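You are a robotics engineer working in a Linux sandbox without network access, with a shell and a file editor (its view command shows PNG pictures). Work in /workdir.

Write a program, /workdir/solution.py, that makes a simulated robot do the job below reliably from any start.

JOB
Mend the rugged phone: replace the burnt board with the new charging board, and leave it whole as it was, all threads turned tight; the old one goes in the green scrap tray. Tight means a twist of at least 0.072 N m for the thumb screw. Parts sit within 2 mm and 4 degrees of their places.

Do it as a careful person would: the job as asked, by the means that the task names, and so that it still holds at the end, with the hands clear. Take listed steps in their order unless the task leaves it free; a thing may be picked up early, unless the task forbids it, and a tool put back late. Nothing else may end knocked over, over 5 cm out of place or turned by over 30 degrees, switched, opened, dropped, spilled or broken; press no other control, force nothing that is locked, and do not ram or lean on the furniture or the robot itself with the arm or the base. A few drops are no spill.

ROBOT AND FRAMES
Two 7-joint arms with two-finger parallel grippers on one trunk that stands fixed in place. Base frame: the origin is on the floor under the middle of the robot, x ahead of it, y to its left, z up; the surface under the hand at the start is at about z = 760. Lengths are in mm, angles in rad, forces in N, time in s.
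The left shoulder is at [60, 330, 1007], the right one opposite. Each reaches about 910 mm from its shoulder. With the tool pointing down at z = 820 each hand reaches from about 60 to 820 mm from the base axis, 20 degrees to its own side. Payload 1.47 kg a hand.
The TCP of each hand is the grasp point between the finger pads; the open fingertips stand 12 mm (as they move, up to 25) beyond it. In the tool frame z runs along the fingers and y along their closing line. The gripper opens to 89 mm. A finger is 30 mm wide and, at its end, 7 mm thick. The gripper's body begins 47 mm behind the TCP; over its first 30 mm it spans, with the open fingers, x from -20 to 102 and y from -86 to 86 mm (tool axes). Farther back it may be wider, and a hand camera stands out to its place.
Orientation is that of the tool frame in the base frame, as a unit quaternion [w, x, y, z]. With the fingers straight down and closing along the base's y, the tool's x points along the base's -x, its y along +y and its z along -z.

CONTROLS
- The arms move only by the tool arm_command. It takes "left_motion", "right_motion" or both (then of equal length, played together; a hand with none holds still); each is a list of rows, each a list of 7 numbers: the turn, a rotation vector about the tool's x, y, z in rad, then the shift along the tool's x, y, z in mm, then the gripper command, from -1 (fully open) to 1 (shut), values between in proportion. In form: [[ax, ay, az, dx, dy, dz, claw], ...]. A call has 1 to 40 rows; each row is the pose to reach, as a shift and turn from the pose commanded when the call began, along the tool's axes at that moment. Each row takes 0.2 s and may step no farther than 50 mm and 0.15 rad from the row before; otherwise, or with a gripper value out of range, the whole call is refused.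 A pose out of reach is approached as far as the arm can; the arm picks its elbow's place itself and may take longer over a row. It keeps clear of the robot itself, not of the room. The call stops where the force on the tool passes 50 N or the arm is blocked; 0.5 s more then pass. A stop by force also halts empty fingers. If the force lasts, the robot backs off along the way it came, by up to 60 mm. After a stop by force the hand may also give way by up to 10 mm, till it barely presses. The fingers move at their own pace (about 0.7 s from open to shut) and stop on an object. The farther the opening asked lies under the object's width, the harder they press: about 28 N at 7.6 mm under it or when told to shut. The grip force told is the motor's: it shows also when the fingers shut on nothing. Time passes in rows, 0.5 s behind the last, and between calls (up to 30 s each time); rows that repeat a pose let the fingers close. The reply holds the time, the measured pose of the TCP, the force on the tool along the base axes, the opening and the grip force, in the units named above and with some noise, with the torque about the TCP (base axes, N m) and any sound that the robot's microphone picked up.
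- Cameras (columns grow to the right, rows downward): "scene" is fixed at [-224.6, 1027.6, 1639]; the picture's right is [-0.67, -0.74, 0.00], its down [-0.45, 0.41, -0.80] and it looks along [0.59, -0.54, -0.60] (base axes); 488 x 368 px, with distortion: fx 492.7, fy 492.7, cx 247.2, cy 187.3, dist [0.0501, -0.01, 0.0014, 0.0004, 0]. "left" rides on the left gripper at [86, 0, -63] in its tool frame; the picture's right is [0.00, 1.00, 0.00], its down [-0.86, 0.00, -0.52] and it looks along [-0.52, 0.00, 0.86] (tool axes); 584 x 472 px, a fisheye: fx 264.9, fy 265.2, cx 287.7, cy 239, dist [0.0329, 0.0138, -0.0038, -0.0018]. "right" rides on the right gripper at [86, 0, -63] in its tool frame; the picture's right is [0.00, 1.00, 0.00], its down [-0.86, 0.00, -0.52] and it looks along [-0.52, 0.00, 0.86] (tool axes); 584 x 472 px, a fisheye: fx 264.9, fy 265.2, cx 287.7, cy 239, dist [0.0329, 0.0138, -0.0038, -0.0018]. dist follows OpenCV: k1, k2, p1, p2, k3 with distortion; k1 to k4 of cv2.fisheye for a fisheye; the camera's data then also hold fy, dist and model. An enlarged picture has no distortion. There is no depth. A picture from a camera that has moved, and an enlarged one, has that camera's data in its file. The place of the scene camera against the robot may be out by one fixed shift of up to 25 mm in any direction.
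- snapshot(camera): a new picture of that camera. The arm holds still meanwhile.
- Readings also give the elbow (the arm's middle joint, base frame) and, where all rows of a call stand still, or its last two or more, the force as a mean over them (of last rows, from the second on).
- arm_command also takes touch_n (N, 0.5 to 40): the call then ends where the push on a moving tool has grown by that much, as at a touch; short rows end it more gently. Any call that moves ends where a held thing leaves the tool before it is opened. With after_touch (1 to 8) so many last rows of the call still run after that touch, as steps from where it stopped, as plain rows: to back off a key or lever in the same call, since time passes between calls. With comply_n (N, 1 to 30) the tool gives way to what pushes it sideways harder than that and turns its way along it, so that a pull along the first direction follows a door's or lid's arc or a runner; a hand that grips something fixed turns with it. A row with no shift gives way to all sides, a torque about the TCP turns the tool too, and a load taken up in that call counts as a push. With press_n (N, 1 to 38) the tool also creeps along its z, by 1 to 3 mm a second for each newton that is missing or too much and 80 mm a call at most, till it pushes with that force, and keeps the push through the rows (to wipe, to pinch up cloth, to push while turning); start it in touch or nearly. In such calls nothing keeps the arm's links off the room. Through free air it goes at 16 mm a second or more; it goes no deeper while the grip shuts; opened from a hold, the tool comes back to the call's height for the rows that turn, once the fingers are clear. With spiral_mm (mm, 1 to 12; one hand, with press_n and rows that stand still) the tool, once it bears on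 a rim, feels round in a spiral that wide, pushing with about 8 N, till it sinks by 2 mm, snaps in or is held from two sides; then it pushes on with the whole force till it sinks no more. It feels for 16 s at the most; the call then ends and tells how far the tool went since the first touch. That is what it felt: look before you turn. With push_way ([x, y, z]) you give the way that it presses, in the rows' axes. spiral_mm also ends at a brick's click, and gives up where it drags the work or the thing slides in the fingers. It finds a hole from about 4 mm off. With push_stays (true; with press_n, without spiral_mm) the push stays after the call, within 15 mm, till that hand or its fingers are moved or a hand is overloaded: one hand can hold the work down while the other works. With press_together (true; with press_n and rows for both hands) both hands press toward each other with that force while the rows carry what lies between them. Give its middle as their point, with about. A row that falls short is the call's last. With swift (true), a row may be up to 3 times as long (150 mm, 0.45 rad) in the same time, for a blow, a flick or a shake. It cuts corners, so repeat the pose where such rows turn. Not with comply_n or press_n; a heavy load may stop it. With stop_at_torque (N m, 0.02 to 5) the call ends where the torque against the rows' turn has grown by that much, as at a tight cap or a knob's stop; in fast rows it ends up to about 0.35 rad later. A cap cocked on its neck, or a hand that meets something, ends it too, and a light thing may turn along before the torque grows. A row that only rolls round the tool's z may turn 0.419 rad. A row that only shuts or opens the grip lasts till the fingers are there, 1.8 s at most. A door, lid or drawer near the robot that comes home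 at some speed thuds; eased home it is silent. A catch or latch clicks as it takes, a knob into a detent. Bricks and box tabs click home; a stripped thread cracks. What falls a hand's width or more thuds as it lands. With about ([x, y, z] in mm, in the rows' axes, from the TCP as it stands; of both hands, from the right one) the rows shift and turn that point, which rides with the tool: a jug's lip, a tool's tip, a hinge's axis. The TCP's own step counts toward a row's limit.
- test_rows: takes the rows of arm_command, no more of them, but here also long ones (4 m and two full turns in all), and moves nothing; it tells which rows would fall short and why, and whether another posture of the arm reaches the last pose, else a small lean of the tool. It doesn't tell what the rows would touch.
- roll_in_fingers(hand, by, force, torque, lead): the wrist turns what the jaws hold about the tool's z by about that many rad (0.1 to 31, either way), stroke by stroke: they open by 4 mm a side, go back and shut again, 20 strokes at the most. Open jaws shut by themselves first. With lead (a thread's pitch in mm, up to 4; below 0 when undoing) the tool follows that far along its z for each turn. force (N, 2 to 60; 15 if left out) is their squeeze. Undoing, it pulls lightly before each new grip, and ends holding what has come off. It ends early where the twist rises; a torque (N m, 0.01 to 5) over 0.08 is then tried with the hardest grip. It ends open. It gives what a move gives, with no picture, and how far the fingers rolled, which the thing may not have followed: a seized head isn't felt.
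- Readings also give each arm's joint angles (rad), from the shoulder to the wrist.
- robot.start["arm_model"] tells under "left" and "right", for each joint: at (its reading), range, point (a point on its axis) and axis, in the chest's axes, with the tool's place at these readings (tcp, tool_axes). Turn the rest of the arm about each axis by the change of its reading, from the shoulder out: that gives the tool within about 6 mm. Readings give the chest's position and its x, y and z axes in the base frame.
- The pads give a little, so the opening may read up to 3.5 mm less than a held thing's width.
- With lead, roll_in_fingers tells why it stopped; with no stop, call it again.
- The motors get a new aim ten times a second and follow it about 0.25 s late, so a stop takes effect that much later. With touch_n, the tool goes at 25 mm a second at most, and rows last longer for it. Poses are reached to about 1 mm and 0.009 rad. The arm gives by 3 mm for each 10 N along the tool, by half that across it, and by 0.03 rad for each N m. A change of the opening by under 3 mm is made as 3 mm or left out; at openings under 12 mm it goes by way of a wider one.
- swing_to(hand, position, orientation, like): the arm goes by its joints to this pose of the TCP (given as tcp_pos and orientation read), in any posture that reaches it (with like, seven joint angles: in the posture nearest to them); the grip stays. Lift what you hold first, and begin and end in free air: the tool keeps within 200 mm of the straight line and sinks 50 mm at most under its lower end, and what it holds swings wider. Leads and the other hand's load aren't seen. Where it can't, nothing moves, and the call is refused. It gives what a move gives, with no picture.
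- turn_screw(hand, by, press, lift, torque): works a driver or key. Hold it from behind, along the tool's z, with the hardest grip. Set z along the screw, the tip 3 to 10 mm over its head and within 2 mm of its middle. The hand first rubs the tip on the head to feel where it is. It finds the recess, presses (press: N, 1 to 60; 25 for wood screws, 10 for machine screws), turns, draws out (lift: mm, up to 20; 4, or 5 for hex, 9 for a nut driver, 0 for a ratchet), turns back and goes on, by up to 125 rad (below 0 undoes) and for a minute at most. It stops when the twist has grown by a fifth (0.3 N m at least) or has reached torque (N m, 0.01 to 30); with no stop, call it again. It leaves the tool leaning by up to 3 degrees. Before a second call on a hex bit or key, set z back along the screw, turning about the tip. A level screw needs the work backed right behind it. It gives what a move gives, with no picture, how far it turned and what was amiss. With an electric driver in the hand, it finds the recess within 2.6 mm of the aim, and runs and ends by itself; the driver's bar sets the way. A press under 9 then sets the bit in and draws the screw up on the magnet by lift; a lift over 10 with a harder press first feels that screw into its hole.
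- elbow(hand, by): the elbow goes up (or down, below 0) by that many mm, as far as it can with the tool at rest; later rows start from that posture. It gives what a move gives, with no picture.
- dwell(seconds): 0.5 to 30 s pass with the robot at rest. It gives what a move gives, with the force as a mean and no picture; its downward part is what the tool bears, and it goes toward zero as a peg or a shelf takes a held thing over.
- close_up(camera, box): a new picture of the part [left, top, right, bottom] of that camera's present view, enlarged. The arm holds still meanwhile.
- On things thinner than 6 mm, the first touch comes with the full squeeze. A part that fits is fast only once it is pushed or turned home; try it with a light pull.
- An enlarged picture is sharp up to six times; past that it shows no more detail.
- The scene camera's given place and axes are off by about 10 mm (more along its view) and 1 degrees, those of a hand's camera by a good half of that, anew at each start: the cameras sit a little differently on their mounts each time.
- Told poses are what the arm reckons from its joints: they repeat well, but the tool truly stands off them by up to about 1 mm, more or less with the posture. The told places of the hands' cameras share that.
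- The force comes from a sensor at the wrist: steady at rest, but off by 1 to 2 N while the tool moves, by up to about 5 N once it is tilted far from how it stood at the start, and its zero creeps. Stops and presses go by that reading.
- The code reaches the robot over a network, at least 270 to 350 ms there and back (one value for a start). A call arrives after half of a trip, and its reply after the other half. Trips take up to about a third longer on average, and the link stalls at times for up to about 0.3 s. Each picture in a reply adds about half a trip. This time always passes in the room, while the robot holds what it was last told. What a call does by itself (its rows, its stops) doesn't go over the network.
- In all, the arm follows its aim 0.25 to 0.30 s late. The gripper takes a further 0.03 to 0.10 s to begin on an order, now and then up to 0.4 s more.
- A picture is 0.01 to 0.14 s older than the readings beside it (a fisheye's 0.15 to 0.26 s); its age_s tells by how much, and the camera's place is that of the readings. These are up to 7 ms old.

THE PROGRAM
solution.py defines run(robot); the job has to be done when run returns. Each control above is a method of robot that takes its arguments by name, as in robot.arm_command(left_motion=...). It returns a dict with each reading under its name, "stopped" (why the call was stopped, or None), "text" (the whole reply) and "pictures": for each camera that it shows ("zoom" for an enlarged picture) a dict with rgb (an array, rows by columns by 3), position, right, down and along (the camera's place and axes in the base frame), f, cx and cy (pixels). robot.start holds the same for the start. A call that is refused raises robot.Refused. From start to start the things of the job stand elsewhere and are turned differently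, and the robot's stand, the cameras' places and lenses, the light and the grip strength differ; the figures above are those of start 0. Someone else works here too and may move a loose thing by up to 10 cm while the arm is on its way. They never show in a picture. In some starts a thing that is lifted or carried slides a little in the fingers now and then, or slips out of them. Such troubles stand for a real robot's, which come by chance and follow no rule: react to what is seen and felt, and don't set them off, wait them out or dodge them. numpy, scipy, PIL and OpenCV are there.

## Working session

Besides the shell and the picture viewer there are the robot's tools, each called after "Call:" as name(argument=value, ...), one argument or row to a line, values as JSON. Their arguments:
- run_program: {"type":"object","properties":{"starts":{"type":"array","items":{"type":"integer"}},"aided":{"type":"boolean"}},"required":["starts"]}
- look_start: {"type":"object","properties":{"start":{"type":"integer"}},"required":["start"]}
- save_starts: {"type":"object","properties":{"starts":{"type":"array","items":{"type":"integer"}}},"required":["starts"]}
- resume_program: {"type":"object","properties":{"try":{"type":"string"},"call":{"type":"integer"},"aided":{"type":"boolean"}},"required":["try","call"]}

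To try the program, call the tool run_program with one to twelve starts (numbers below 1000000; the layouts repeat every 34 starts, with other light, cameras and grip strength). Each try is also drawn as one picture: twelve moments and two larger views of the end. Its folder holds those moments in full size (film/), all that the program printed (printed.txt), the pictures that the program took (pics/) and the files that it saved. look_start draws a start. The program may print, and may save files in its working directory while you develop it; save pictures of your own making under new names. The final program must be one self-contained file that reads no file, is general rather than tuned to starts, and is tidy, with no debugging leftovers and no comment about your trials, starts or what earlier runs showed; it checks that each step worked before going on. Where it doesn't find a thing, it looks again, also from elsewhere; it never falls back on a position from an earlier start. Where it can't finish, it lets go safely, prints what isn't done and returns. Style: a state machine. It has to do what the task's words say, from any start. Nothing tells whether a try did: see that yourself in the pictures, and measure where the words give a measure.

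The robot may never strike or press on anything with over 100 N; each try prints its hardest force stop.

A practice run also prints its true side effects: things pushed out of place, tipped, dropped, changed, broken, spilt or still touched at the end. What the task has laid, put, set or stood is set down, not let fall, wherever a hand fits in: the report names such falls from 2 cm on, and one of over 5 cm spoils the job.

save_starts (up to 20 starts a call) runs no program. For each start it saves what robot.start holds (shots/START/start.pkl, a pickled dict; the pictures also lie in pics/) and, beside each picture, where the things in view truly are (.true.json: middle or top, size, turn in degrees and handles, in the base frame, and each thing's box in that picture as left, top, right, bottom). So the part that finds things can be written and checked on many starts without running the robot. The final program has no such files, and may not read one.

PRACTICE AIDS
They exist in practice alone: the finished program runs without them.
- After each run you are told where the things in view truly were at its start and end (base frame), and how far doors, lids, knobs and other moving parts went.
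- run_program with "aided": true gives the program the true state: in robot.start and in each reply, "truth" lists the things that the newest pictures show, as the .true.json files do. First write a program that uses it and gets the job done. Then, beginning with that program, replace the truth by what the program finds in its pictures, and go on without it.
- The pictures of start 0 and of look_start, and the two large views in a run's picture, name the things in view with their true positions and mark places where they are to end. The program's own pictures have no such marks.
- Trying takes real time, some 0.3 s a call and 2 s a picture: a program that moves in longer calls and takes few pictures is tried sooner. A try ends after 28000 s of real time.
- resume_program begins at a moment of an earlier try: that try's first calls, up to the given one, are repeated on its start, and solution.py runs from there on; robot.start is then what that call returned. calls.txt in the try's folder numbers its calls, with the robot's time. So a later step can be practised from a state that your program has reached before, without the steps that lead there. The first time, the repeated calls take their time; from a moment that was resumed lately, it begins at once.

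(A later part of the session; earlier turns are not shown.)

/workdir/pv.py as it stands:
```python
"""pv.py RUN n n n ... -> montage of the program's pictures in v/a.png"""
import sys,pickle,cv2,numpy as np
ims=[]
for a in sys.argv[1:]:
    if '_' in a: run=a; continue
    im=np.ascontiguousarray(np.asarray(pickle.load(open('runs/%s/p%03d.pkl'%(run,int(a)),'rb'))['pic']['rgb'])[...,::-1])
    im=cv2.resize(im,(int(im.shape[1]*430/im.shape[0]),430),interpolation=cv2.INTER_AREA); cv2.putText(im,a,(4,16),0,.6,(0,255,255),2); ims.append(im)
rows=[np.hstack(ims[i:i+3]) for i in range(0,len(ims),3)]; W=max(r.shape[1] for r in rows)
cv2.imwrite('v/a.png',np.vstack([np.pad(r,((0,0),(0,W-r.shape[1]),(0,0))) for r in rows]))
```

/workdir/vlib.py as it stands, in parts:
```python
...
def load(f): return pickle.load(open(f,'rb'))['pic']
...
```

Call:
run_program(
  starts=[36,45,49,65,51,55],
  aided=true,
)

```text
start 36: the program ran to its end; ended at 737 s after 344 calls; force stops 0; side effects: none; picture: runs/019_start36/film.png
truly, at the start (base frame, mm): phone holder middle [623.0, 0.0, 769.0], turned -110.0 degrees; rugged phone middle [623.0, 0.0, 783.0], turned -110.0 degrees; charging board middle [796.0, 286.0, 774.0], turned -103.0 degrees; back shell middle [623.0, 0.0, 794.0], turned -110.0 degrees; thumb screw middle [650.0, 73.0, 797.0], turned -110.0 degrees; thumb screw middle [597.0, -72.0, 797.0], turned -110.0 degrees; green scrap tray top [634.0, 258.0, 764.0], turned -100.0 degrees; scrap tray middle [634.0, 258.0, 772.0], turned -100.0 degrees; red cloth middle [709.0, -368.0, 786.0], its own corners [[718.0, -289.0, 762.0], [730.0, -373.0, 775.0], [659.0, -437.0, 760.0], [639.0, -471.0, 812.0]], 22% lying open; rugged phone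 leaflet middle [706.0, 580.0, 893.0], turned -92.0 degrees; spare part tray middle [782.0, 253.0, 767.0], turned -103.0 degrees
truly, at the end (base frame, mm): phone holder middle [623.0, 1.0, 769.0], turned -110.0 degrees; rugged phone middle [623.0, 1.0, 783.0], turned -110.0 degrees; charging board middle [605.0, -52.0, 784.0], turned -110.0 degrees; back shell middle [624.0, 1.0, 794.0], turned -110.0 degrees; thumb screw middle [649.0, 73.0, 797.0], turned -77.0 degrees; thumb screw middle [598.0, -72.0, 797.0], turned 117.0 degrees; burnt board middle [630.0, 258.0, 767.0], turned -160.0 degrees; green scrap tray top [634.0, 258.0, 764.0], turned -100.0 degrees; scrap tray middle [634.0, 258.0, 772.0], turned -100.0 degrees
truly, parts that move: temperature dial turns from 0 (shut) to 120 (open) degrees: 0 at the start, 0 to 0 on the way, 0 at the end; charger switch turns from -12 (shut) to 12 (open) degrees: -12 at the start, -12 to -12 on the way, -12 at the end; warming plate switch turns from -12 (shut) to 12 (open) degrees: -12 at the start, -12 to -12 on the way, -12 at the end; wallet flap turns from 178 (shut) to 0 (open) degrees: 0 at the start, 0 to 0 on the way, 0 at the end; tweezer leg turns from 0 (shut) to 3 (open) degrees: -0 at the start, -0 to -0 on the way, -0 at the end; battery clip turns from 0 (shut) to 100 (open) degrees: -0 at the start, -0 to -0 on the way, -0 at the end
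While fitting the new board: the new board does not go in
While fitting the speaker: the speaker does not go in
While fitting the battery: the battery slipped out of the fingers
The phone is mended.

start 45: the program ran to its end; ended at 346 s after 151 calls; force stops 0; side effects: none; picture: runs/019_start45/film.png
truly, at the start (base frame, mm): phone holder middle [702.0, -93.0, 769.0], turned -52.0 degrees; rugged phone middle [702.0, -93.0, 783.0], turned -52.0 degrees; charging board middle [871.0, 185.0, 774.0], turned -89.0 degrees; back shell middle [702.0, -93.0, 794.0], turned -52.0 degrees; thumb screw middle [654.0, -32.0, 797.0], turned -52.0 degrees; thumb screw middle [749.0, -153.0, 797.0], turned -52.0 degrees; green scrap tray top [680.0, 139.0, 764.0], turned -89.0 degrees; scrap tray middle [680.0, 139.0, 772.0], turned -89.0 degrees
truly, at the end (base frame, mm): phone holder middle [702.0, -93.0, 769.0], turned -52.0 degrees; rugged phone middle [701.0, -93.0, 783.0], turned -52.0 degrees; charging board middle [628.0, -254.0, 763.0], turned -119.0 degrees; speaker box middle [618.0, -514.0, 764.0], turned -90.0 degrees; thick battery middle [753.0, -293.0, 764.0], turned -90.0 degrees; back shell middle [646.0, -394.0, 773.0], turned -90.0 degrees; thumb screw middle [647.0, -317.0, 776.0], turned 69.0 degrees; burnt board middle [736.0, -137.0, 784.0], turned -52.0 degrees; green scrap tray top [680.0, 139.0, 764.0], turned -89.0 degrees; screw dish middle [865.0, -325.0, 767.0], turned -90.0 degrees; scrap tray middle [680.0, 139.0, 772.0], turned -89.0 degrees; red cloth middle [759.0, -468.0, 786.0], its own corners [[768.0, -389.0, 762.0], [780.0, -473.0, 775.0], [709.0, -537.0, 760.0], [689.0, -571.0, 812.0]],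 22% lying open; spare part tray middle [866.0, 150.0, 767.0], turned -89.0 degrees; temperature dial middle [963.0, -428.0, 790.0], turned to 0.0 degrees (shut 0.0, open 120.0); star bit middle [1062.0, 8.0, 776.0], turned -93.0 degrees; cross bit middle [1064.0, 16.0, 776.0], turned -93.0 degrees
truly, parts that move: wallet flap turns from 178 (shut) to 0 (open) degrees: 0 at the start, 0 to 0 on the way, 0 at the end; tweezer leg turns from 0 (shut) to 3 (open) degrees: -0 at the start, -0 to -0 on the way, -0 at the end; temperature dial turns from 0 (shut) to 120 (open) degrees: 0 at the start, 0 to 0 on the way, 0 at the end; warming plate switch turns from -12 (shut) to 12 (open) degrees: -12 at the start, -12 to -12 on the way, -12 at the end; charger switch turns from -12 (shut) to 12 (open) degrees: -12 at the start, -12 to -12 on the way, -12 at the end; battery clip turns from 0 (shut) to 100 (open) degrees: -0 at the start, -0 to -0 on the way, -0 at the end
While putting the burnt board in the scrap tray: the right hand did not get there (it fell short)
While putting the burnt board in the scrap tray: the right hand did not get there (it fell short)
While putting the burnt board in the scrap tray: the right hand did not get there (it fell short)
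While putting the burnt board in the scrap tray: the right hand did not get there (it fell short)
While putting the burnt board in the scrap tray: the right hand did not get there (it fell short)
While putting the burnt board in the scrap tray: the right hand did not get there (it fell short)
While withdrawing: the right hand did not get there (it fell short)
Not done: putting the burnt board in the scrap tray; fitting the new board; fitting the speaker; fitting the battery; fitting the back shell; tightening the thumb screws

start 49: the program ran to its end; ended at 755 s after 403 calls; force stops 0; side effects: none; picture: runs/019_start49/film.png
truly, at the start (base frame, mm): phone holder middle [717.0, -121.0, 769.0], turned -84.0 degrees; rugged phone middle [717.0, -121.0, 783.0], turned -84.0 degrees; charging board middle [879.0, 201.0, 774.0], turned -87.0 degrees; back shell middle [717.0, -121.0, 794.0], turned -84.0 degrees; thumb screw middle [710.0, -45.0, 797.0], turned -84.0 degrees; thumb screw middle [725.0, -198.0, 797.0], turned -84.0 degrees; green scrap tray top [645.0, 151.0, 764.0], turned -77.0 degrees; scrap tray middle [645.0, 151.0, 772.0], turned -77.0 degrees
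truly, at the end (base frame, mm): phone holder middle [718.0, -121.0, 769.0], turned -84.0 degrees; rugged phone middle [619.0, -497.0, 771.0], turned -90.0 degrees; charging board middle [620.0, -553.0, 772.0], turned -89.0 degrees; back shell middle [620.0, -497.0, 782.0], turned -90.0 degrees; thumb screw middle [685.0, 76.0, 767.0], turned 98.0 degrees; thumb screw middle [620.0, -574.0, 788.0], turned 170.0 degrees; burnt board middle [640.0, 149.0, 767.0], turned -150.0 degrees; green scrap tray top [645.0, 151.0, 764.0], turned -77.0 degrees
truly, parts that move: temperature dial turns from 0 (shut) to 120 (open) degrees: 0 at the start, 0 to 0 on the way, 0 at the end; warming plate switch turns from -12 (shut) to 12 (open) degrees: -12 at the start, -12 to -12 on the way, -12 at the end; wallet flap turns from 178 (shut) to 0 (open) degrees: 0 at the start, 0 to 0 on the way, 0 at the end; tweezer leg turns from 0 (shut) to 3 (open) degrees: -0 at the start, -0 to -0 on the way, -0 at the end; charger switch turns from -12 (shut) to 12 (open) degrees: -12 at the start, -12 to -12 on the way, -12 at the end; battery clip turns from 0 (shut) to 100 (open) degrees: -0 at the start, -0 to -0 on the way, -0 at the end
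While fitting the back shell: the back shell does not go in
While fitting the back shell: the back shell does not go in
While fitting the back shell: the back shell does not go in
While fitting the back shell: there is no level footing for the back shell
While fitting the back shell: there is no level footing for the back shell
While fitting the back shell: there is no level footing for the back shell
While withdrawing: there is no bare place for the back shell
Not done: fitting the back shell; tightening the thumb screws

start 65: the program ran to its end; ended at 626 s after 294 calls; force stops 0; side effects: none; picture: runs/019_start65/film.png
truly, at the start (base frame, mm): phone holder middle [677.0, -91.0, 769.0], turned -98.0 degrees; rugged phone middle [677.0, -91.0, 783.0], turned -98.0 degrees; charging board middle [862.0, 173.0, 774.0], turned -108.0 degrees; back shell middle [677.0, -91.0, 794.0], turned -98.0 degrees; thumb screw middle [688.0, -15.0, 797.0], turned -98.0 degrees; thumb screw middle [666.0, -167.0, 797.0], turned -98.0 degrees; green scrap tray top [693.0, 163.0, 764.0], turned -96.0 degrees
truly, at the end (base frame, mm): phone holder middle [677.0, -91.0, 769.0], turned -98.0 degrees; rugged phone middle [677.0, -91.0, 783.0], turned -98.0 degrees; charging board middle [669.0, -146.0, 784.0], turned -98.0 degrees; back shell middle [677.0, -91.0, 794.0], turned -98.0 degrees; thumb screw middle [863.0, 38.0, 767.0], turned -165.0 degrees; thumb screw middle [666.0, -168.0, 800.0], turned 31.0 degrees; burnt board middle [690.0, 162.0, 767.0], turned -160.0 degrees; green scrap tray top [693.0, 163.0, 764.0], turned -96.0 degrees
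truly, parts that move: temperature dial turns from 0 (shut) to 120 (open) degrees: 0 at the start, 0 to 0 on the way, 0 at the end; warming plate switch turns from -12 (shut) to 12 (open) degrees: -12 at the start, -12 to -12 on the way, -12 at the end; charger switch turns from -12 (shut) to 12 (open) degrees: -12 at the start, -12 to -12 on the way, -12 at the end; wallet flap turns from 178 (shut) to 0 (open) degrees: 0 at the start, 0 to 0 on the way, 0 at the end; battery clip turns from 0 (shut) to 100 (open) degrees: -0 at the start, -0 to -0 on the way, -0 at the end; tweezer leg turns from 0 (shut) to 3 (open) degrees: -0 at the start, -0 to -0 on the way, -0 at the end
While tightening the thumb screws: the fingers missed a screw
While tightening the thumb screws: the fingers missed a screw
While tightening the thumb screws: the fingers missed a screw
While tightening the thumb screws: the fingers missed a screw
While tightening the thumb screws: the fingers missed a screw
While tightening the thumb screws: the fingers missed a screw
Not done: tightening the thumb screws

start 51: the program ran to its end; ended at 644 s after 278 calls; force stops 0; side effects: none; picture: runs/019_start51/film.png
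truly, at the start (base frame, mm): phone holder middle [582.0, -161.0, 769.0], turned -62.0 degrees; rugged phone middle [582.0, -161.0, 783.0], turned -62.0 degrees; charging board middle [769.0, 107.0, 774.0], turned -87.0 degrees; back shell middle [582.0, -161.0, 794.0], turned -62.0 degrees; thumb screw middle [546.0, -93.0, 797.0], turned -62.0 degrees; thumb screw middle [617.0, -229.0, 797.0], turned -62.0 degrees; green scrap tray top [547.0, 86.0, 764.0], turned -81.0 degrees; scrap tray middle [547.0, 86.0, 772.0], turned -81.0 degrees; spare part tray middle [765.0, 72.0, 767.0], turned -87.0 degrees; rugged phone leaflet middle [706.0, 390.0, 893.0], turned -93.0 degrees
truly, at the end (base frame, mm): phone holder middle [582.0, -161.0, 769.0], turned -62.0 degrees; rugged phone middle [581.0, -161.0, 783.0], turned -62.0 degrees; charging board middle [607.0, -210.0, 784.0], turned -62.0 degrees; back shell middle [582.0, -161.0, 794.0], turned -62.0 degrees; thumb screw middle [545.0, -93.0, 797.0], turned -153.0 degrees; thumb screw middle [617.0, -229.0, 797.0], turned -177.0 degrees; burnt board middle [542.0, 84.0, 767.0], turned -150.0 degrees; green scrap tray top [547.0, 86.0, 764.0], turned -81.0 degrees; rugged phone leaflet middle [706.0, 390.0, 893.0], turned -93.0 degrees; red cloth middle [659.0, -518.0, 786.0], its own corners [[668.0, -439.0, 762.0], [680.0, -523.0, 775.0], [609.0, -587.0, 760.0], [589.0, -621.0, 812.0]], 22% lying open
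truly, parts that move: temperature dial turns from 0 (shut) to 120 (open) degrees: 0 at the start, 0 to 0 on the way, 0 at the end; warming plate switch turns from -12 (shut) to 12 (open) degrees: -12 at the start, -12 to -12 on the way, -12 at the end; tweezer leg turns from 0 (shut) to 3 (open) degrees: -0 at the start, -0 to -0 on the way, -0 at the end; wallet flap turns from 178 (shut) to 0 (open) degrees: 0 at the start, 0 to 0 on the way, 0 at the end; charger switch turns from -12 (shut) to 12 (open) degrees: -12 at the start, -12 to -12 on the way, -12 at the end; battery clip turns from 0 (shut) to 100 (open) degrees: -0 at the start, -0 to -0 on the way, -0 at the end
While taking off the back shell: there is no level footing for the back shell
The phone is mended.

start 55: the program ran to its end; ended at 743 s after 358 calls; force stops 0; side effects: none; picture: runs/019_start55/film.png
truly, at the start (base frame, mm): phone holder middle [718.0, -281.0, 769.0], turned -99.0 degrees; rugged phone middle [718.0, -281.0, 783.0], turned -99.0 degrees; charging board middle [867.0, 127.0, 774.0], turned -99.0 degrees; back shell middle [718.0, -281.0, 794.0], turned -99.0 degrees; thumb screw middle [730.0, -205.0, 797.0], turned -99.0 degrees; thumb screw middle [705.0, -358.0, 797.0], turned -99.0 degrees; green scrap tray top [652.0, 74.0, 764.0], turned -109.0 degrees; scrap tray middle [652.0, 74.0, 772.0], turned -109.0 degrees
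truly, at the end (base frame, mm): phone holder middle [718.0, -282.0, 769.0], turned -99.0 degrees; rugged phone middle [718.0, -281.0, 783.0], turned -99.0 degrees; charging board middle [710.0, -336.0, 784.0], turned -99.0 degrees; back shell middle [718.0, -282.0, 794.0], turned -99.0 degrees; thumb screw middle [730.0, -205.0, 797.0], turned 110.0 degrees; thumb screw middle [612.0, -344.0, 768.0], turned 56.0 degrees; burnt board middle [647.0, 74.0, 767.0], turned -180.0 degrees; green scrap tray top [652.0, 74.0, 764.0], turned -109.0 degrees
truly, parts that move: temperature dial turns from 0 (shut) to 120 (open) degrees: 0 at the start, 0 to 0 on the way, 0 at the end; warming plate switch turns from -12 (shut) to 12 (open) degrees: -12 at the start, -12 to -12 on the way, -12 at the end; wallet flap turns from 178 (shut) to 0 (open) degrees: 0 at the start, 0 to 0 on the way, 0 at the end; charger switch turns from -12 (shut) to 12 (open) degrees: -12 at the start, -12 to -12 on the way, -12 at the end; tweezer leg turns from 0 (shut) to 3 (open) degrees: -0 at the start, -0 to -0 on the way, -0 at the end; battery clip turns from 0 (shut) to 100 (open) degrees: -0 at the start, -0 to -0 on the way, -0 at the end
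While fitting the new board: the new board does not sit in its place
While tightening the thumb screws: the fingers missed a screw
While tightening the thumb screws: the fingers missed a screw
While tightening the thumb screws: the fingers missed a screw
While tightening the thumb screws: the fingers missed a screw
While tightening the thumb screws: the fingers missed a screw
While tightening the thumb screws: the fingers missed a screw
Not done: tightening the thumb screws
```

```bash
cd /workdir; for s in 49 65 55; do echo == $s; grep -n "STATE\|SETBACK\|TRUE thumb" runs/019_start$s/log.txt | sed 's/  */ /g' | awk '/STATE|SETBACK/{print; next} {print}' | grep -v "797.0\]\|79[89].0\]" | cut -c1-110 | head -50; done
```

```text
== 49
1:STATE SURVEY after call 0
38:STATE CALIBRATE after call 12
65:STATE FETCH_BOARD after call 21
98:STATE UNSCREW after call 39
136: TRUE thumb screw [710.0, -45.0, 800.0] -31.0 0
141: TRUE thumb screw [710.0, -45.0, 800.0] -93.0 0
143: TRUE thumb screw [710.0, -44.0, 800.0] -93.0 0
149: TRUE thumb screw [710.0, -45.0, 802.0] -154.0 0
151: TRUE thumb screw [710.0, -45.0, 803.0] -154.0 0
154: TRUE thumb screw [710.0, -45.0, 801.0] -154.0 0
156: TRUE thumb screw [710.0, -45.0, 800.0] -154.0 0
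173: TRUE thumb screw [710.0, -45.0, 800.0] -153.0 0
180: TRUE thumb screw [709.0, -45.0, 800.0] -154.0 0
185: TRUE thumb screw [709.0, -45.0, 800.0] -153.0 0
191: TRUE thumb screw [725.0, -198.0, 800.0] -62.0 0
196: TRUE thumb screw [710.0, -45.0, 800.0] -153.0 0
197: TRUE thumb screw [725.0, -198.0, 800.0] -131.0 0
200: TRUE thumb screw [725.0, -198.0, 800.0] 161.0 0
207: TRUE thumb screw [726.0, -198.0, 802.0] 96.0 0
209: TRUE thumb screw [726.0, -199.0, 803.0] 95.0 0
213: TRUE thumb screw [726.0, -198.0, 802.0] 95.0 0
215: TRUE thumb screw [726.0, -198.0, 800.0] 98.0 0
217:STATE SHELL_OFF after call 93
232: TRUE thumb screw [711.0, -45.0, 808.0] -153.0 0
233: TRUE thumb screw [726.0, -199.0, 808.0] 98.0 0
235: TRUE thumb screw [726.0, -198.0, 808.0] 98.0 0
239: TRUE thumb screw [631.0, -283.0, 856.0] -159.0 0
240: TRUE thumb screw [631.0, -437.0, 856.0] 92.0 0
251: TRUE thumb screw [631.0, -285.0, 785.0] -159.0 0
252: TRUE thumb screw [631.0, -439.0, 785.0] 92.0 0
255: TRUE thumb screw [632.0, -285.0, 776.0] -159.0 0
256: TRUE thumb screw [632.0, -439.0, 776.0] 92.0 0
259:STATE BATTERY_OUT after call 108
291:STATE SPEAKER_OUT after call 121
318:STATE SCRAP_BOARD after call 134
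357:STATE BOARD_IN after call 151
429:STATE SPEAKER_IN after call 188
480:STATE BATTERY_IN after call 211
537:STATE SHELL_ON after call 239
552: TRUE thumb screw [632.0, -285.0, 788.0] -159.0 0
553: TRUE thumb screw [632.0, -440.0, 788.0] 92.0 0
557: TRUE thumb screw [710.0, -46.0, 856.0] -153.0 0
558: TRUE thumb screw [726.0, -199.0, 856.0] 98.0 0
561: TRUE thumb screw [711.0, -46.0, 819.0] -153.0 0
562: TRUE thumb screw [726.0, -199.0, 819.0] 98.0 0
564: TRUE thumb screw [711.0, -45.0, 820.0] -153.0 0
572: TRUE thumb screw [726.0, -199.0, 820.0] 98.0 0
577: TRUE thumb screw [710.0, -45.0, 800.0] -153.0 0
578: TRUE thumb screw [726.0, -198.0, 800.0] 109.0 0
584: TRUE thumb screw [711.0, -46.0, 820.0] -153.0 0
== 65
1:STATE SURVEY after call 0
50:STATE CALIBRATE after call 13
83:STATE FETCH_BOARD after call 21
140:STATE UNSCREW after call 39
196: TRUE thumb screw [688.0, -14.0, 800.0] -53.0 0
203: TRUE thumb screw [688.0, -15.0, 800.0] -117.0 0
216: TRUE thumb screw [688.0, -15.0, 800.0] 179.0 0
220: TRUE thumb screw [688.0, -15.0, 803.0] 179.0 0
227: TRUE thumb screw [688.0, -15.0, 801.0] 179.0 0
231: TRUE thumb screw [688.0, -15.0, 800.0] 179.0 0
256: TRUE thumb screw [688.0, -15.0, 800.0] 180.0 0
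278: TRUE thumb screw [687.0, -15.0, 800.0] 180.0 0
286: TRUE thumb screw [688.0, -15.0, 800.0] 180.0 0
287: TRUE thumb screw [666.0, -167.0, 800.0] -95.0 0
291: TRUE thumb screw [666.0, -167.0, 800.0] -96.0 0
298: TRUE thumb screw [666.0, -167.0, 800.0] -168.0 0
305: TRUE thumb screw [687.0, -15.0, 800.0] 180.0 0
306: TRUE thumb screw [666.0, -167.0, 800.0] 120.0 1
310: TRUE thumb screw [666.0, -167.0, 800.0] 120.0 0
320: TRUE thumb screw [666.0, -167.0, 801.0] 47.0 0
324: TRUE thumb screw [666.0, -167.0, 803.0] 47.0 0
331: TRUE thumb screw [666.0, -167.0, 801.0] 47.0 0
335: TRUE thumb screw [666.0, -167.0, 800.0] 46.0 0
339:STATE SHELL_OFF after call 94
368: TRUE thumb screw [688.0, -15.0, 809.0] 180.0 0
369: TRUE thumb screw [666.0, -167.0, 809.0] 46.0 0
377: TRUE thumb screw [616.0, -325.0, 857.0] -172.0 0
378: TRUE thumb screw [615.0, -479.0, 857.0] 54.0 0
382: TRUE thumb screw [616.0, -479.0, 857.0] 54.0 0
392: TRUE thumb screw [617.0, -325.0, 785.0] -172.0 0
393: TRUE thumb screw [616.0, -479.0, 786.0] 54.0 0
398: TRUE thumb screw [617.0, -325.0, 776.0] -173.0 0
399: TRUE thumb screw [616.0, -479.0, 776.0] 54.0 0
403: TRUE thumb screw [617.0, -324.0, 776.0] -173.0 0
407:STATE BATTERY_OUT after call 109
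457:STATE SPEAKER_OUT after call 122
503:STATE SCRAP_BOARD after call 135
570:STATE BOARD_IN after call 154
635:STATE SPEAKER_IN after call 175
736:STATE BATTERY_IN after call 203
795:STATE SHELL_ON after call 221
821: TRUE thumb screw [618.0, -324.0, 789.0] -173.0 0
822: TRUE thumb screw [617.0, -478.0, 789.0] 54.0 0
827: TRUE thumb screw [689.0, -15.0, 857.0] 179.0 0
828: TRUE thumb screw [666.0, -167.0, 856.0] 46.0 0
833: TRUE thumb screw [688.0, -15.0, 819.0] 179.0 0
834: TRUE thumb screw [665.0, -167.0, 819.0] 46.0 0
836: TRUE thumb screw [688.0, -15.0, 820.0] 179.0 0
846: TRUE thumb screw [689.0, -16.0, 820.0] 179.0 0
847: TRUE thumb screw [666.0, -168.0, 819.0] 46.0 0
== 55
1:STATE SURVEY after call 0
40:STATE CALIBRATE after call 13
67:STATE FETCH_BOARD after call 22
101:STATE UNSCREW after call 40
130: TRUE thumb screw [729.0, -206.0, 800.0] -76.0 0
135: TRUE thumb screw [729.0, -206.0, 800.0] -144.0 0
137: TRUE thumb screw [729.0, -206.0, 800.0] -145.0 0
139: TRUE thumb screw [729.0, -205.0, 801.0] 147.0 1
142: TRUE thumb screw [729.0, -205.0, 800.0] 146.0 0
149: TRUE thumb screw [729.0, -206.0, 800.0] 78.0 0
152: TRUE thumb screw [729.0, -206.0, 802.0] 78.0 0
155: TRUE thumb screw [729.0, -206.0, 801.0] 78.0 0
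157: TRUE thumb screw [729.0, -206.0, 800.0] 78.0 0
184: TRUE thumb screw [730.0, -206.0, 800.0] 77.0 0
191: TRUE thumb screw [705.0, -357.0, 800.0] -92.0 0
195: TRUE thumb screw [706.0, -358.0, 801.0] -164.0 0
197: TRUE thumb screw [706.0, -358.0, 800.0] -164.0 0
199: TRUE thumb screw [729.0, -206.0, 800.0] 78.0 0
200: TRUE thumb screw [706.0, -358.0, 801.0] 128.0 0
202: TRUE thumb screw [706.0, -358.0, 800.0] 128.0 0
206: TRUE thumb screw [706.0, -358.0, 801.0] 58.0 0
208: TRUE thumb screw [706.0, -358.0, 803.0] 58.0 0
211: TRUE thumb screw [706.0, -358.0, 802.0] 58.0 0
213: TRUE thumb screw [706.0, -358.0, 800.0] 59.0 0
215:STATE SHELL_OFF after call 95
231: TRUE thumb screw [729.0, -206.0, 809.0] 78.0 0
232: TRUE thumb screw [705.0, -358.0, 809.0] 59.0 0
237: TRUE thumb screw [610.0, -150.0, 819.0] 86.0 0
238: TRUE thumb screw [610.0, -304.0, 819.0] 68.0 0
243: TRUE thumb screw [610.0, -149.0, 819.0] 86.0 0
244: TRUE thumb screw [610.0, -303.0, 819.0] 68.0 0
252: TRUE thumb screw [610.0, -149.0, 783.0] 87.0 1
253: TRUE thumb screw [610.0, -303.0, 786.0] 63.0 1
256: TRUE thumb screw [610.0, -149.0, 776.0] 87.0 1
257: TRUE thumb screw [611.0, -303.0, 779.0] 63.0 1
260: TRUE thumb screw [609.0, -149.0, 776.0] 40.0 0
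261: TRUE thumb screw [612.0, -344.0, 768.0] 56.0 180
263:STATE BATTERY_OUT after call 110
289:STATE SPEAKER_OUT after call 123
315:STATE SCRAP_BOARD after call 136
358:STATE BOARD_IN after call 155
397:SETBACK Setback the new board does not sit in its place
398:STATE BOARD_IN after call 176
429:STATE SPEAKER_IN after call 194
462:STATE BATTERY_IN after call 212
573:STATE SHELL_ON after call 268
587: TRUE thumb screw [609.0, -149.0, 788.0] 40.0 0
591: TRUE thumb screw [730.0, -207.0, 819.0] 30.0 0
600: TRUE thumb screw [731.0, -207.0, 819.0] 30.0 0
603: TRUE thumb screw [730.0, -206.0, 800.0] 31.0 0
```

```bash
cd /workdir && sed -n 236,262p runs/019_start55/log.txt | sed -e 's/  */ /g' | cut -c1-190; echo; echo ==65; sed -n 847,900p runs/019_start65/log.txt | grep -v "TRUE \(phone\|rugged\|charging\|burnt\|scrap\|spare\)" | sed -e 's/  */ /g' | cut -c1-190 | head -34
```

```text
 TRUE back shell [609.0, -227.0, 816.0] -90.0 0
 TRUE thumb screw [610.0, -150.0, 819.0] 86.0 0
 TRUE thumb screw [610.0, -304.0, 819.0] 68.0 0
 #106 close_up [76, 1, 501, 426]
 TRUE speaker box [710.0, -329.0, 787.0] -99.0 0
 TRUE thick battery [717.0, -285.0, 788.0] -99.0 0
 TRUE back shell [610.0, -226.0, 816.0] -90.0 0
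 TRUE thumb screw [610.0, -149.0, 819.0] 86.0 0
 TRUE thumb screw [610.0, -303.0, 819.0] 68.0 0
 TRUE burnt board [709.0, -337.0, 784.0] -99.0 0
 fit [ 609.28 -226.11 816.41] yaw -90.30 tilt 1.28 0.99
 fit [ 609.28 -226.11 816.41] yaw -90.30 tilt 1.28 0.99
 fit [ 609.41 -218.24 816.95] yaw -90.32 tilt 0.39 0.68
 fit [ 609.37 -234.16 816.82] yaw -90.29 tilt 0.66 0.79
 #107 t263 r 5r[ 0. -0.02 -0.01 0.53 0.13 34.61 0.91] {'touch_n': 4} -> [609.9, -225.7, 810.5] F[-0.1, 0.2, -0.8] Mz 0.01 w16.0/28 j7 -1.25 
 TRUE back shell [610.0, -226.0, 781.0] -90.0 1
 TRUE thumb screw [610.0, -149.0, 783.0] 87.0 1
 TRUE thumb screw [610.0, -303.0, 786.0] 63.0 1
 #108 t265 r 11r[ 0. 0. 0. 0.25 0.02 16. 0.91] {'touch_n': 3} -> [610.1, -225.5, 803.6] F[-0.4, -0.2, 1.1] Mz 0.04 w16.0/28 j7 -1.25 stopped in row 8 (right hand): F was asked; the commanded
 TRUE back shell [610.0, -226.0, 774.0] -90.0 1
 TRUE thumb screw [610.0, -149.0, 776.0] 87.0 1
 TRUE thumb screw [611.0, -303.0, 779.0] 63.0 1
 #109 t267 r 1r[0. 0. 0. 0. 0. 0. 0.32] -> [610.1, -225.4, 803.5] F[-0.19, 0.0, -0.42] Mz 0.01 w30.0/0 j7 -1.24 
 TRUE back shell [610.0, -225.0, 773.0] -89.0 0
 TRUE thumb screw [609.0, -149.0, 776.0] 40.0 0
 TRUE thumb screw [612.0, -344.0, 768.0] 56.0 180
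 #110 t268 r 4r[ 0. 0. 0. -0.85 -0.1 -51.99 0.32] -> [609.0, -225.5, 855.4] F[-0.3, -0.1, -0.8] Mz 0.01 w30.0/0 j7 -1.26 

==65
 TRUE thumb screw [666.0, -168.0, 819.0] 46.0 0
 #233 t488 r 22r[ 0. 0. 0. 0.02 -0.03 25.63 0.91] {'touch_n': 5} -> [677.0, -91.3, 822.8] F[0.0, 0.0, -0.2] Mz -0.02 w16.0/28 j7 -0.97 stopped in row 22 (right hand): F was asked; the comman
 TEXT head pan, tilt: [0.195, 0.672]
 JOINTS [0.236, 0.822, 0.202, 1.272, -0.175, 1.061, -0.967] [300.0, -261.0, 1169.0]
 TRUE back shell [677.0, -92.0, 794.0] -98.0 0
 TRUE thumb screw [714.0, -16.0, 804.0] 7.0 180
 TRUE thumb screw [666.0, -168.0, 800.0] 31.0 0
 #234 t489 r 1r[0. 0. 0. 0. 0. 0. 0.32] -> [676.9, -91.3, 822.8] F[0.25, -0.05, -0.73] Mz -0.02 w30.1/0 j7 -0.97 {'head pan, tilt': [0.195, 0.672]}
 TEXT head pan, tilt: [0.195, 0.672]
 JOINTS [0.236, 0.822, 0.202, 1.272, -0.175, 1.061, -0.967] [300.0, -261.0, 1169.0]
 #235 t491 r 4r[ 0. 0. 0. -0.05 0.1 -52. 0.32] -> [677.0, -91.7, 874.3] F[0.3, -0.5, -1.2] Mz -0.02 w30.1/0 j7 -0.98 {'head pan, tilt': [0.195, 0.672]}
 TEXT head pan, tilt: [0.195, 0.672]
 JOINTS [0.236, 0.768, 0.211, 1.213, -0.164, 1.175, -0.976] [291.2, -263.0, 1182.0]
 #236 t492 r 1r[ 0. 0. 0. 0.09 0.06 -0.28 0.32] -> [677.2, -91.6, 874.5] F[0.4, -0.4, -0.7] Mz -0.02 w30.1/0 j7 -0.98 {'head pan, tilt': [0.195, 0.672]}
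 TEXT head pan, tilt: [0.195, 0.672]
 JOINTS [0.236, 0.768, 0.211, 1.213, -0.164, 1.175, -0.976] [291.2, -263.0, 1182.0]
 #237 close_up [131, 53, 433, 354]
 fit [677.31 -91.8 794.44] yaw -98.29 tilt 0.23 0.99
 fit [676.16 -99.73 794.39] yaw -98.30 tilt 0.24 0.88
 fit [678.46 -83.93 794.36] yaw -98.30 tilt 0.23 0.85
 fit [676.16 -99.73 794.39] yaw -98.30 tilt 0.24 0.88
 fit [677.36 -91.48 794.98] yaw -98.21 tilt 0.01 0.94
STATE TIGHTEN after call 237
 #238 t494 r 1r[ 0. 0. -0. -0.02 0.36 -0.07 0.32] -> [677.9, -91.1, 874.9] F[0.3, 0.1, -0.5] Mz -0.02 w30.1/0 j7 -0.98 {'head pan, tilt': [0.195, 0.672]}
 TEXT head pan, tilt: [0.195, 0.672]
 JOINTS [0.232, 0.778, 0.215, 1.194, -0.155, 1.189, -0.983] [293.1, -264.0, 1179.7]
 #239 close_up [134, 56, 433, 355]
 fit [677.54 -91.73 794.39] yaw -98.30 tilt 0.16 0.99
 fit [676.39 -99.65 794.37] yaw -98.30 tilt 0.17 0.88
 fit [678.69 -83.84 794.34] yaw -98.29 tilt 0.15 0.85
 fit [676.39 -99.65 794.37] yaw -98.31 tilt 0.17 0.88
 fit [677.61 -91.39 794.97] yaw -98.25 tilt 0.01 0.95
 #240 t496 r 2r[-0. -0. 0. 77.03 0.22 26.95 0.48] -> [688.9, -16.4, 847.7] F[1.0, -0.6, -0.6] Mz -0.02 w22.7/0 j7 -0.89 {'head pan, tilt': [0.195, 0.672]}
 TEXT head pan, tilt: [0.195, 0.672]
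```

```bash
cd /workdir && sed -n 562,625p runs/019_start49/log.txt | grep -v "TRUE \(phone\|charging\|burnt\|scrap\|spare\|speaker\|thick\)" | sed -e 's/  */ /g' -e 's/F was asked.*/TOUCH/' | cut -c1-170 | head -50
```

```text
 TRUE thumb screw [726.0, -199.0, 819.0] 98.0 0
 #249 close_up [88, 18, 498, 427]
 TRUE thumb screw [711.0, -45.0, 820.0] -153.0 0
 fit [ 717.95 -123.65 817.54] yaw -84.50 tilt 0.49 0.99
 fit [ 717.95 -123.65 817.54] yaw -84.50 tilt 0.49 0.99
 fit [ 717.21 -115.78 817.56] yaw -84.50 tilt 0.27 0.70
 fit [ 718.73 -131.64 817.53] yaw -84.53 tilt 0.34 0.80
 fit [ 718. -123.85 817.41] yaw -84.39 tilt 0.02 0.96
 #250 t505 r 1r[-0. -0. 0. -0.57 0.21 -0. 0.91] -> [718.2, -124.0, 845.9] F[-0.2, 0.6, -0.3] Mz 0.00 w16.0/28 j7 -1.27 
 TRUE back shell [718.0, -122.0, 817.0] -84.0 0
 TRUE thumb screw [726.0, -199.0, 820.0] 98.0 0
 #251 t511 r 22r[ 0. 0. 0. -0.08 0.14 25.44 0.91] {'touch_n': 5} -> [718.7, -123.8, 823.2] F[0.2, 2.3, 4.1] Mz -0.05 w16.0/28 j7 -1.26 
 TRUE back shell [718.0, -122.0, 794.0] -84.0 0
 TRUE thumb screw [710.0, -45.0, 800.0] -153.0 0
 TRUE thumb screw [726.0, -198.0, 800.0] 109.0 0
 #252 t513 r 7r[ 0. 0. 0. 0.07 -0.13 -25. 0.91] -> [718.4, -124.8, 845.6] F[-0.1, 0.5, -0.7] Mz 0.00 w16.0/28 j7 -1.27 
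 TRUE rugged phone [717.0, -125.0, 787.0] -86.0 3
 TRUE back shell [718.0, -123.0, 816.0] -84.0 0
 TRUE thumb screw [711.0, -46.0, 820.0] -153.0 0
 TRUE thumb screw [726.0, -200.0, 819.0] 117.0 0
SETBACK Setback the back shell does not go in
STATE SHELL_ON after call 252
 #253 t515 r 4r[ -0. 0. 0.1 -3.85 -109.38 0.64 0.91] -> [610.2, -139.1, 845.4] F[0.2, 0.6, -0.3] Mz 0.01 w16.0/28 j7 -1.12 
 TRUE back shell [610.0, -137.0, 816.0] -90.0 0
 TRUE thumb screw [610.0, -60.0, 819.0] -159.0 0
 TRUE thumb screw [610.0, -214.0, 819.0] 111.0 0
 #254 close_up [89, 16, 497, 424]
 TRUE thumb screw [610.0, -59.0, 819.0] -159.0 0
 fit [ 609.89 -138.12 817. ] yaw -90.02 tilt 0.74 0.99
 fit [ 609.89 -138.12 817. ] yaw -90.02 tilt 0.74 0.99
 fit [ 609.91 -130.19 817.04] yaw -90.03 tilt 0.61 0.70
 fit [ 609.89 -146.14 816.98] yaw -90.06 tilt 0.67 0.80
 fit [ 609.92 -138.2 816.97] yaw -89.83 tilt 0.27 0.98
 #255 t518 r 5r[-0. -0. 0. -0.21 0.13 35.1 0.91] {'touch_n': 4} -> [609.6, -138.5, 809.8] F[0.0, 0.1, -0.3] Mz 0.01 w16.0/28 j7 -1.10 
 TRUE back shell [610.0, -137.0, 781.0] -90.0 0
 TRUE thumb screw [610.0, -59.0, 784.0] -159.0 0
 TRUE thumb screw [610.0, -214.0, 784.0] 111.0 0
 #256 t520 r 11r[ 0. 0. 0. -0.02 0.05 16. 0.91] {'touch_n': 3} -> [610.5, -138.7, 802.1] F[-0.4, 0.2, 1.6] Mz -0.04 w16.0/28 j7 -1.10 stopped in row 8 (right hand): TOUCH
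 TRUE back shell [610.0, -137.0, 773.0] -90.0 0
 TRUE thumb screw [610.0, -59.0, 776.0] -159.0 0
 TRUE thumb screw [611.0, -214.0, 776.0] 111.0 0
 #257 t522 r 1r[0. 0. 0. 0. 0. 0. 0.32] -> [610.4, -138.6, 802.1] F[0.1, 0.48, 0.28] Mz 0.01 w30.0/0 j7 -1.09 
 #258 t523 r 4r[ 0. 0. 0. 0.1 -0.16 -52. 0.32] -> [610.0, -139.6, 854.5] F[0.1, 0.4, 0.1] Mz -0.01 w30.0/0 j7 -1.11 
 #259 t525 r 4r[ -0. -0. -0.1 -4.04 109.76 -9.11 -0.24] -> [719.5, -142.5, 862.6] F[-0.2, 0.6, 0.2] Mz 0.00 w54.9/0 j7 -1.28 
 #260 close_up [225, 29, 360, 164]
 #261 close_up [262, 282, 322, 342]
 fit [ 717.75 -126.41 794.99] yaw -85.33 tilt 0.00 0.68
 #262 t528 r 3r[ -0. 0. -0. -1.38 -6.75 -120.06 -0.24] -> [713.0, -145.5, 982.1] F[0.3, 0.5, -0.8] Mz 0.00 w54.9/0 j7 -1.31 
 #263 close_up [108, 0, 484, 375]
 #264 close_up [194, 58, 385, 249]
```

```bash
cd /workdir && grep -n "STATE\|SETBACK" runs/019_start36/log.txt | tail -14 | cut -c1-100; awk '/STATE BATTERY_IN/{f=1} f' runs/019_start36/log.txt | grep -v "TRUE \(phone\|charging\|burnt\|scrap\|spare\|speaker\|rugged\|back\|thumb\|green\|screw\)\|TEXT head\|JOINTS" | sed -e 's/  */ /g' -e 's/F was asked.*/TOUCH/' -e "s/{'head.*//" | cut -c1-170 | head -42
```

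```text
244:STATE BATTERY_OUT after call 109
271:STATE SPEAKER_OUT after call 122
297:STATE SCRAP_BOARD after call 135
336:STATE BOARD_IN after call 154
367:SETBACK Setback the new board does not go in
368:STATE BOARD_IN after call 169
428:STATE SPEAKER_IN after call 200
454:SETBACK Setback the speaker does not go in
455:STATE SPEAKER_IN after call 212
505:STATE BATTERY_IN after call 239
561:SETBACK Setback the battery slipped out of the fingers
562:STATE BATTERY_IN after call 266
599:STATE SHELL_ON after call 287
651:STATE TIGHTEN after call 303
STATE BATTERY_IN after call 239
 #240 t486 r 6r[ -0. -0. -0.35 -203.3 81.05 25.68 -0.44] -> [611.2, -271.5, 836.9] F[0.3, -0.7, 0.0] Mz 0.01 w64.0/0 j7 -1.38 
 #241 close_up [211, 156, 374, 318]
 fit [ 611.43 -274.29 768.86] yaw -89.84 tilt 0.07 1.00
 fit [ 611.43 -274.2 769. ] yaw -89.84 tilt 0.00 1.00
 #242 t487 r 1r[ 0. -0. -0. -0.13 0.31 16.04 -0.44] -> [611.6, -271.1, 820.3] F[0.3, -0.5, 0.1] Mz 0.01 w64.0/0 j7 -1.37 
 #243 t489 r 4r[ 0. -0. 0. -0.03 -0.03 30.94 -0.44] {'touch_n': 6} -> [611.6, -271.5, 789.1] F[0.3, -0.6, -0.1] Mz 0.01 w64.0/0 j7 -1.36 
 #244 t491 r 4r[ 0. 0. 0. -0. -0. 5. -0.44] {'touch_n': 4} -> [611.6, -271.6, 784.1] F[0.5, -0.6, 0.1] Mz 0.01 w64.0/0 j7 -1.35 
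 #245 t492 r 1r[0. 0. 0. 0. 0. 0. 0.05] -> [611.8, -271.6, 784.5] F[0.54, -0.54, 0.4] Mz 0.01 w54.0/28 j7 -1.35 
 #246 t494 r 5r[ 0. 0. 0. 0.01 0. -12. 0.05] -> [611.3, -271.5, 796.2] F[0.1, -0.8, -0.8] Mz 0.00 w54.0/28 j7 -1.36 
 TRUE thick battery [612.0, -274.0, 776.0] -90.0 0
 #247 t497 r 12r[ -0. 0. 0.35 270.67 11.91 -30.66 0.05] -> [623.3, -1.2, 826.8] F[0.8, -0.6, -0.8] Mz 0.01 w54.0/28 j7 -0.60 
 TRUE thick battery [623.0, -3.0, 803.0] -110.0 3
 #248 close_up [179, 174, 408, 404]
 TRUE thick battery [622.0, -2.0, 803.0] -110.0 2
 #249 t499 r 1r[ 0. -0. 0. 0.04 -0.13 0. 0.05] -> [622.1, -0.4, 827.2] F[0.8, -0.9, -1.0] Mz 0.01 w54.0/28 j7 -0.59 
 TRUE thick battery [622.0, -3.0, 803.0] -110.0 2
 #250 t503 r 20r[ 0. 0. 0. -0.07 -0.01 22.87 0.05] {'touch_n': 5} -> [622.8, -0.6, 813.9] F[0.6, -0.9, 0.8] Mz 0.01 w54.0/28 j7 -0.59 stopped in row 16 (right hand): TOUC
 TRUE thick battery [622.0, -3.0, 790.0] -110.0 2
 #251 t504 r 2r[ 0. 0. 0. 0.01 0. -3. 0.05] -> [622.3, -0.7, 816.8] F[0.5, -0.7, -0.8] Mz 0.00 w54.0/28 j7 -0.59 
 TRUE thick battery [622.0, -3.0, 792.0] -110.0 2
 #252 close_up [179, 174, 408, 404]
 #253 t506 r 1r[ 0. -0. 0. -0. 0.14 0. 0.05] -> [622.4, -0.7, 816.8] F[0.5, -0.7, -1.0] Mz 0.01 w54.0/28 j7 -0.59 
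 #254 t508 r 11r[ 0. 0. 0. -0.04 -0. 12.38 0.05] {'touch_n': 5} -> [623.0, -0.4, 813.9] F[0.1, -0.5, 0.4] Mz 0.01 w54.0/28 j7 -0.59 stopped in row 7 (right hand): TOUCH
 TRUE thick battery [622.0, -3.0, 789.0] -110.0 2
 #255 t509 r 2r[ 0. 0. 0. 0.01 0. -3. 0.05] -> [622.6, -0.8, 816.7] F[0.6, -1.0, -0.7] Mz 0.01 w54.0/28 j7 -0.59 
 TRUE thick battery [622.0, -3.0, 792.0] -110.0 2
 #256 t510 r 1r[ 0. -0. 0. -0.58 0.04 -0. 0.05] -> [622.8, -0.7, 816.6] F[0.6, -0.6, -0.6] Mz 0.00 w54.0/28 j7 -0.60 
 #257 t513 r 11r[ 0. 0. 0. -0.03 0.01 12.33 0.05] {'touch_n': 5} -> [622.9, -0.1, 813.3] F[0.4, -0.7, 0.6] Mz 0.00 w54.0/28 j7 -0.59 stopped in row 7 (right hand): TOUCH
 TRUE thick battery [622.0, -3.0, 789.0] -110.0 2
 #258 t514 r 2r[ 0. 0. 0. 0.01 -0. -3. 0.05] -> [622.6, -1.2, 816.6] F[0.3, -0.5, -0.8] Mz 0.01 w54.0/27 j7 -0.60 
 TRUE thick battery [622.0, -4.0, 792.0] -110.0 2
 #259 t515 r 2r[-0. 0. 0. 1.08 -0.04 0. 0.05] -> [623.0, 0.1, 816.2] F[0.4, -0.6, -0.8] Mz 0.01 w54.0/28 j7 -0.59 
 TRUE thick battery [622.0, -2.0, 792.0] -110.0 2
 #260 t517 r 10r[ 0. 0. 0. -0.03 0.01 11.84 0.05] {'touch_n': 5} -> [623.3, 0.1, 813.7] F[0.4, -0.7, 0.3] Mz 0.01 w54.0/28 j7 -0.59 stopped in row 6 (right hand): TOUCH
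 TRUE thick battery [623.0, -2.0, 789.0] -110.0 2
 #261 t518 r 2r[ 0. 0. 0. 0.01 -0. -3. 0.05] -> [623.0, 0.0, 816.5] F[0.4, -0.6, -0.7] Mz 0.01 w54.0/28 j7 -0.59 
 TRUE thick battery [622.0, -2.0, 792.0] -110.0 2
 #262 t520 r 1r[-0. 0. -0. -0.68 0.58 -0. 0.05] -> [622.9, -1.2, 815.8] F[-0.5, -0.5, -0.7] Mz 0.00 w54.0/28 j7 -0.59 
 TRUE thick battery [623.0, -3.0, 792.0] -110.0 2
 #263 t522 r 11r[ 0. 0. 0. -0.03 -0. 12.03 0.05] {'touch_n': 5} -> [623.1, -0.7, 813.6] F[0.0, -0.6, 0.9] Mz 0.01 w54.0/28 j7 -0.59 stopped in row 7 (right hand): TOUCH
 TRUE thick battery [623.0, -3.0, 789.0] -110.0 2
```

```bash
cd /workdir && ls runs/019_start65/p2[2-3]*.pkl; python3 pv.py 019_start65 231 237 2>&1 | tail -2
```

```text
runs/019_start65/p221.pkl
runs/019_start65/p223.pkl
runs/019_start65/p231.pkl
runs/019_start65/p237.pkl
runs/019_start65/p239.pkl
```

```bash
cd /workdir && cat pv.py; python3 - <<'E'
import pickle,numpy as np,cv2
ims=[]
for r,n in (('019_start36',248),('019_start65',231),('019_start65',237)):
    p=pickle.load(open(f'runs/{r}/p{n:03d}.pkl','rb'))['pic']['rgb']
    ims.append(cv2.resize(np.asarray(p,np.uint8),(560,560)))
cv2.imwrite('v/a.png',np.hstack(ims)[...,::-1])
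E
```

```text
"""pv.py RUN n n n ... -> montage of the program's pictures in v/a.png"""
import sys,pickle,cv2,numpy as np
ims=[]
for a in sys.argv[1:]:
    if '_' in a: run=a; continue
    im=np.ascontiguousarray(np.asarray(pickle.load(open('runs/%s/p%03d.pkl'%(run,int(a)),'rb'))['pic']['rgb'])[...,::-1])
    im=cv2.resize(im,(int(im.shape[1]*430/im.shape[0]),430),interpolation=cv2.INTER_AREA); cv2.putText(im,a,(4,16),0,.6,(0,255,255),2); ims.append(im)
rows=[np.hstack(ims[i:i+3]) for i in range(0,len(ims),3)]; W=max(r.shape[1] for r in rows)
cv2.imwrite('v/a.png',np.vstack([np.pad(r,((0,0),(0,W-r.shape[1]),(0,0))) for r in rows]))
```

View /workdir/v/a.png

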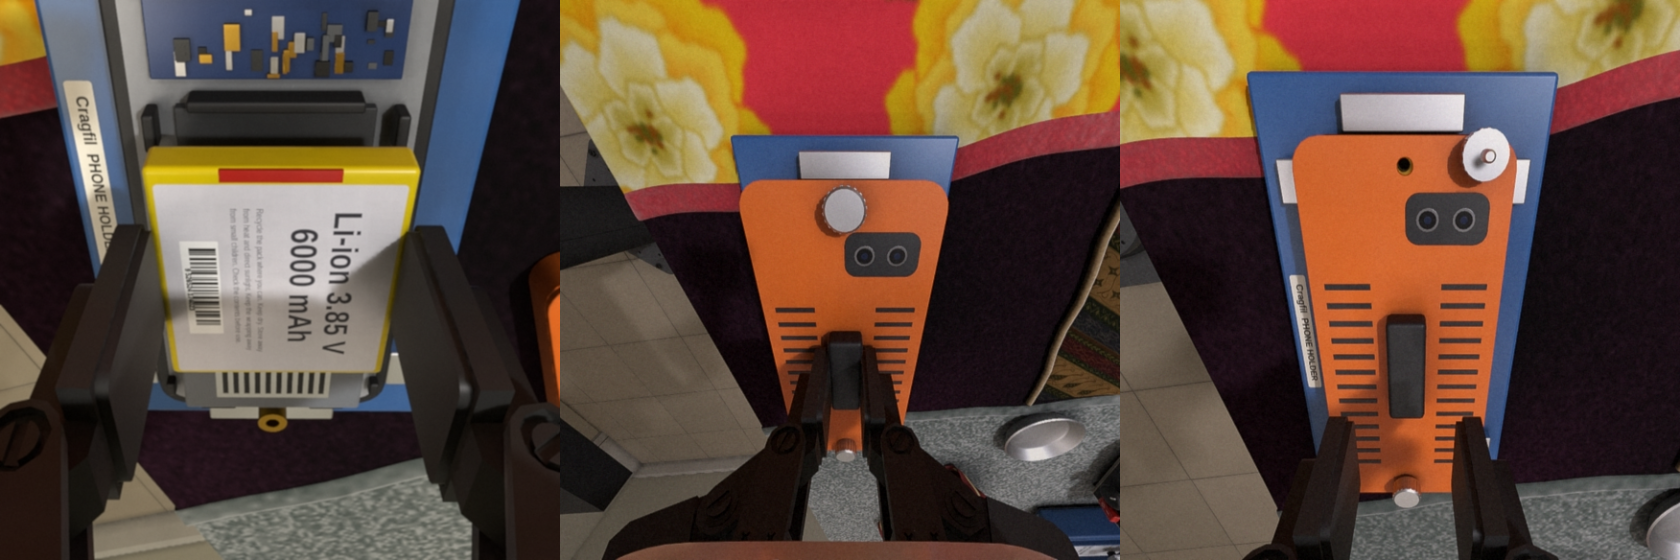

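```bash
cd /workdir && python3 - <<'E'
import json,glob,collections
names=collections.Counter(); ex={}
for f in glob.glob('shots/*/pics/*.true.json'):
    t=json.load(open(f)); t=t['things'] if isinstance(t,dict) else t
    for x in t: names[x['name']]+=1; 
    if f.startswith('shots/0/'):
        for x in t: ex.setdefault(x['name'],[]).append((x.get('centre') or x.get('top'),x.get('size')))
for n,c in names.most_common(): print(n,c,sorted(set(map(str,ex.get(n,[]))))[:2])
E
grep -h "TRUE" runs/016_start0/log.txt | awk '{$1="";print}' | sed 's/\[.*//' | sort | uniq -c; ls start0/pics; ls runs/001*/ | head
```

```text
thumb screw 204 ['([507.0, 67.0, 797.0], [14.0, 14.0, 16.0])', '([575.0, -71.0, 797.0], [14.0, 14.0, 16.0])']
phone holder 102 ['([541.0, -2.0, 769.0], [210.0, 112.0, 19.0])']
rugged phone 102 ['([541.0, -2.0, 783.0], [172.0, 76.0, 21.0])']
charging board 102 ['([676.0, 279.0, 774.0], [24.0, 48.0, 6.0])']
back shell 102 ['([541.0, -2.0, 794.0], [172.0, 76.0, 26.0])']
green scrap tray 102 ['([490.0, 213.0, 764.0], [116.0, 86.0])']
scrap tray 102 ['([490.0, 213.0, 772.0], [130.0, 100.0, 24.0])']
red cloth 45 ['([609.0, -368.0, 786.0], None)']
spare part tray 42 ['([675.0, 243.0, 767.0], [150.0, 100.0, 14.0])']
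screw dish 30 ['([715.0, -225.0, 767.0], [80.0, 78.0, 14.0])']
rugged phone leaflet 18 []
temperature dial 6 []
warming plate switch 3 []
     24  back shell 
      1  battery charger 
      1  battery clip 
     10  burnt board 
     20  charging board 
      2  phone holder 
      4  rugged phone 
      1  rugged phone leaflet 
      1  scrap tray 
      1  screw dish 
      1  spare part tray 
     27  speaker box 
     25  thick battery 
    100  thumb screw 
000_left.json
000_left.png
000_right.json
000_right.png
000_scene.json
000_scene.pngls: cannot access 'runs/001*/': No such file or directory
```

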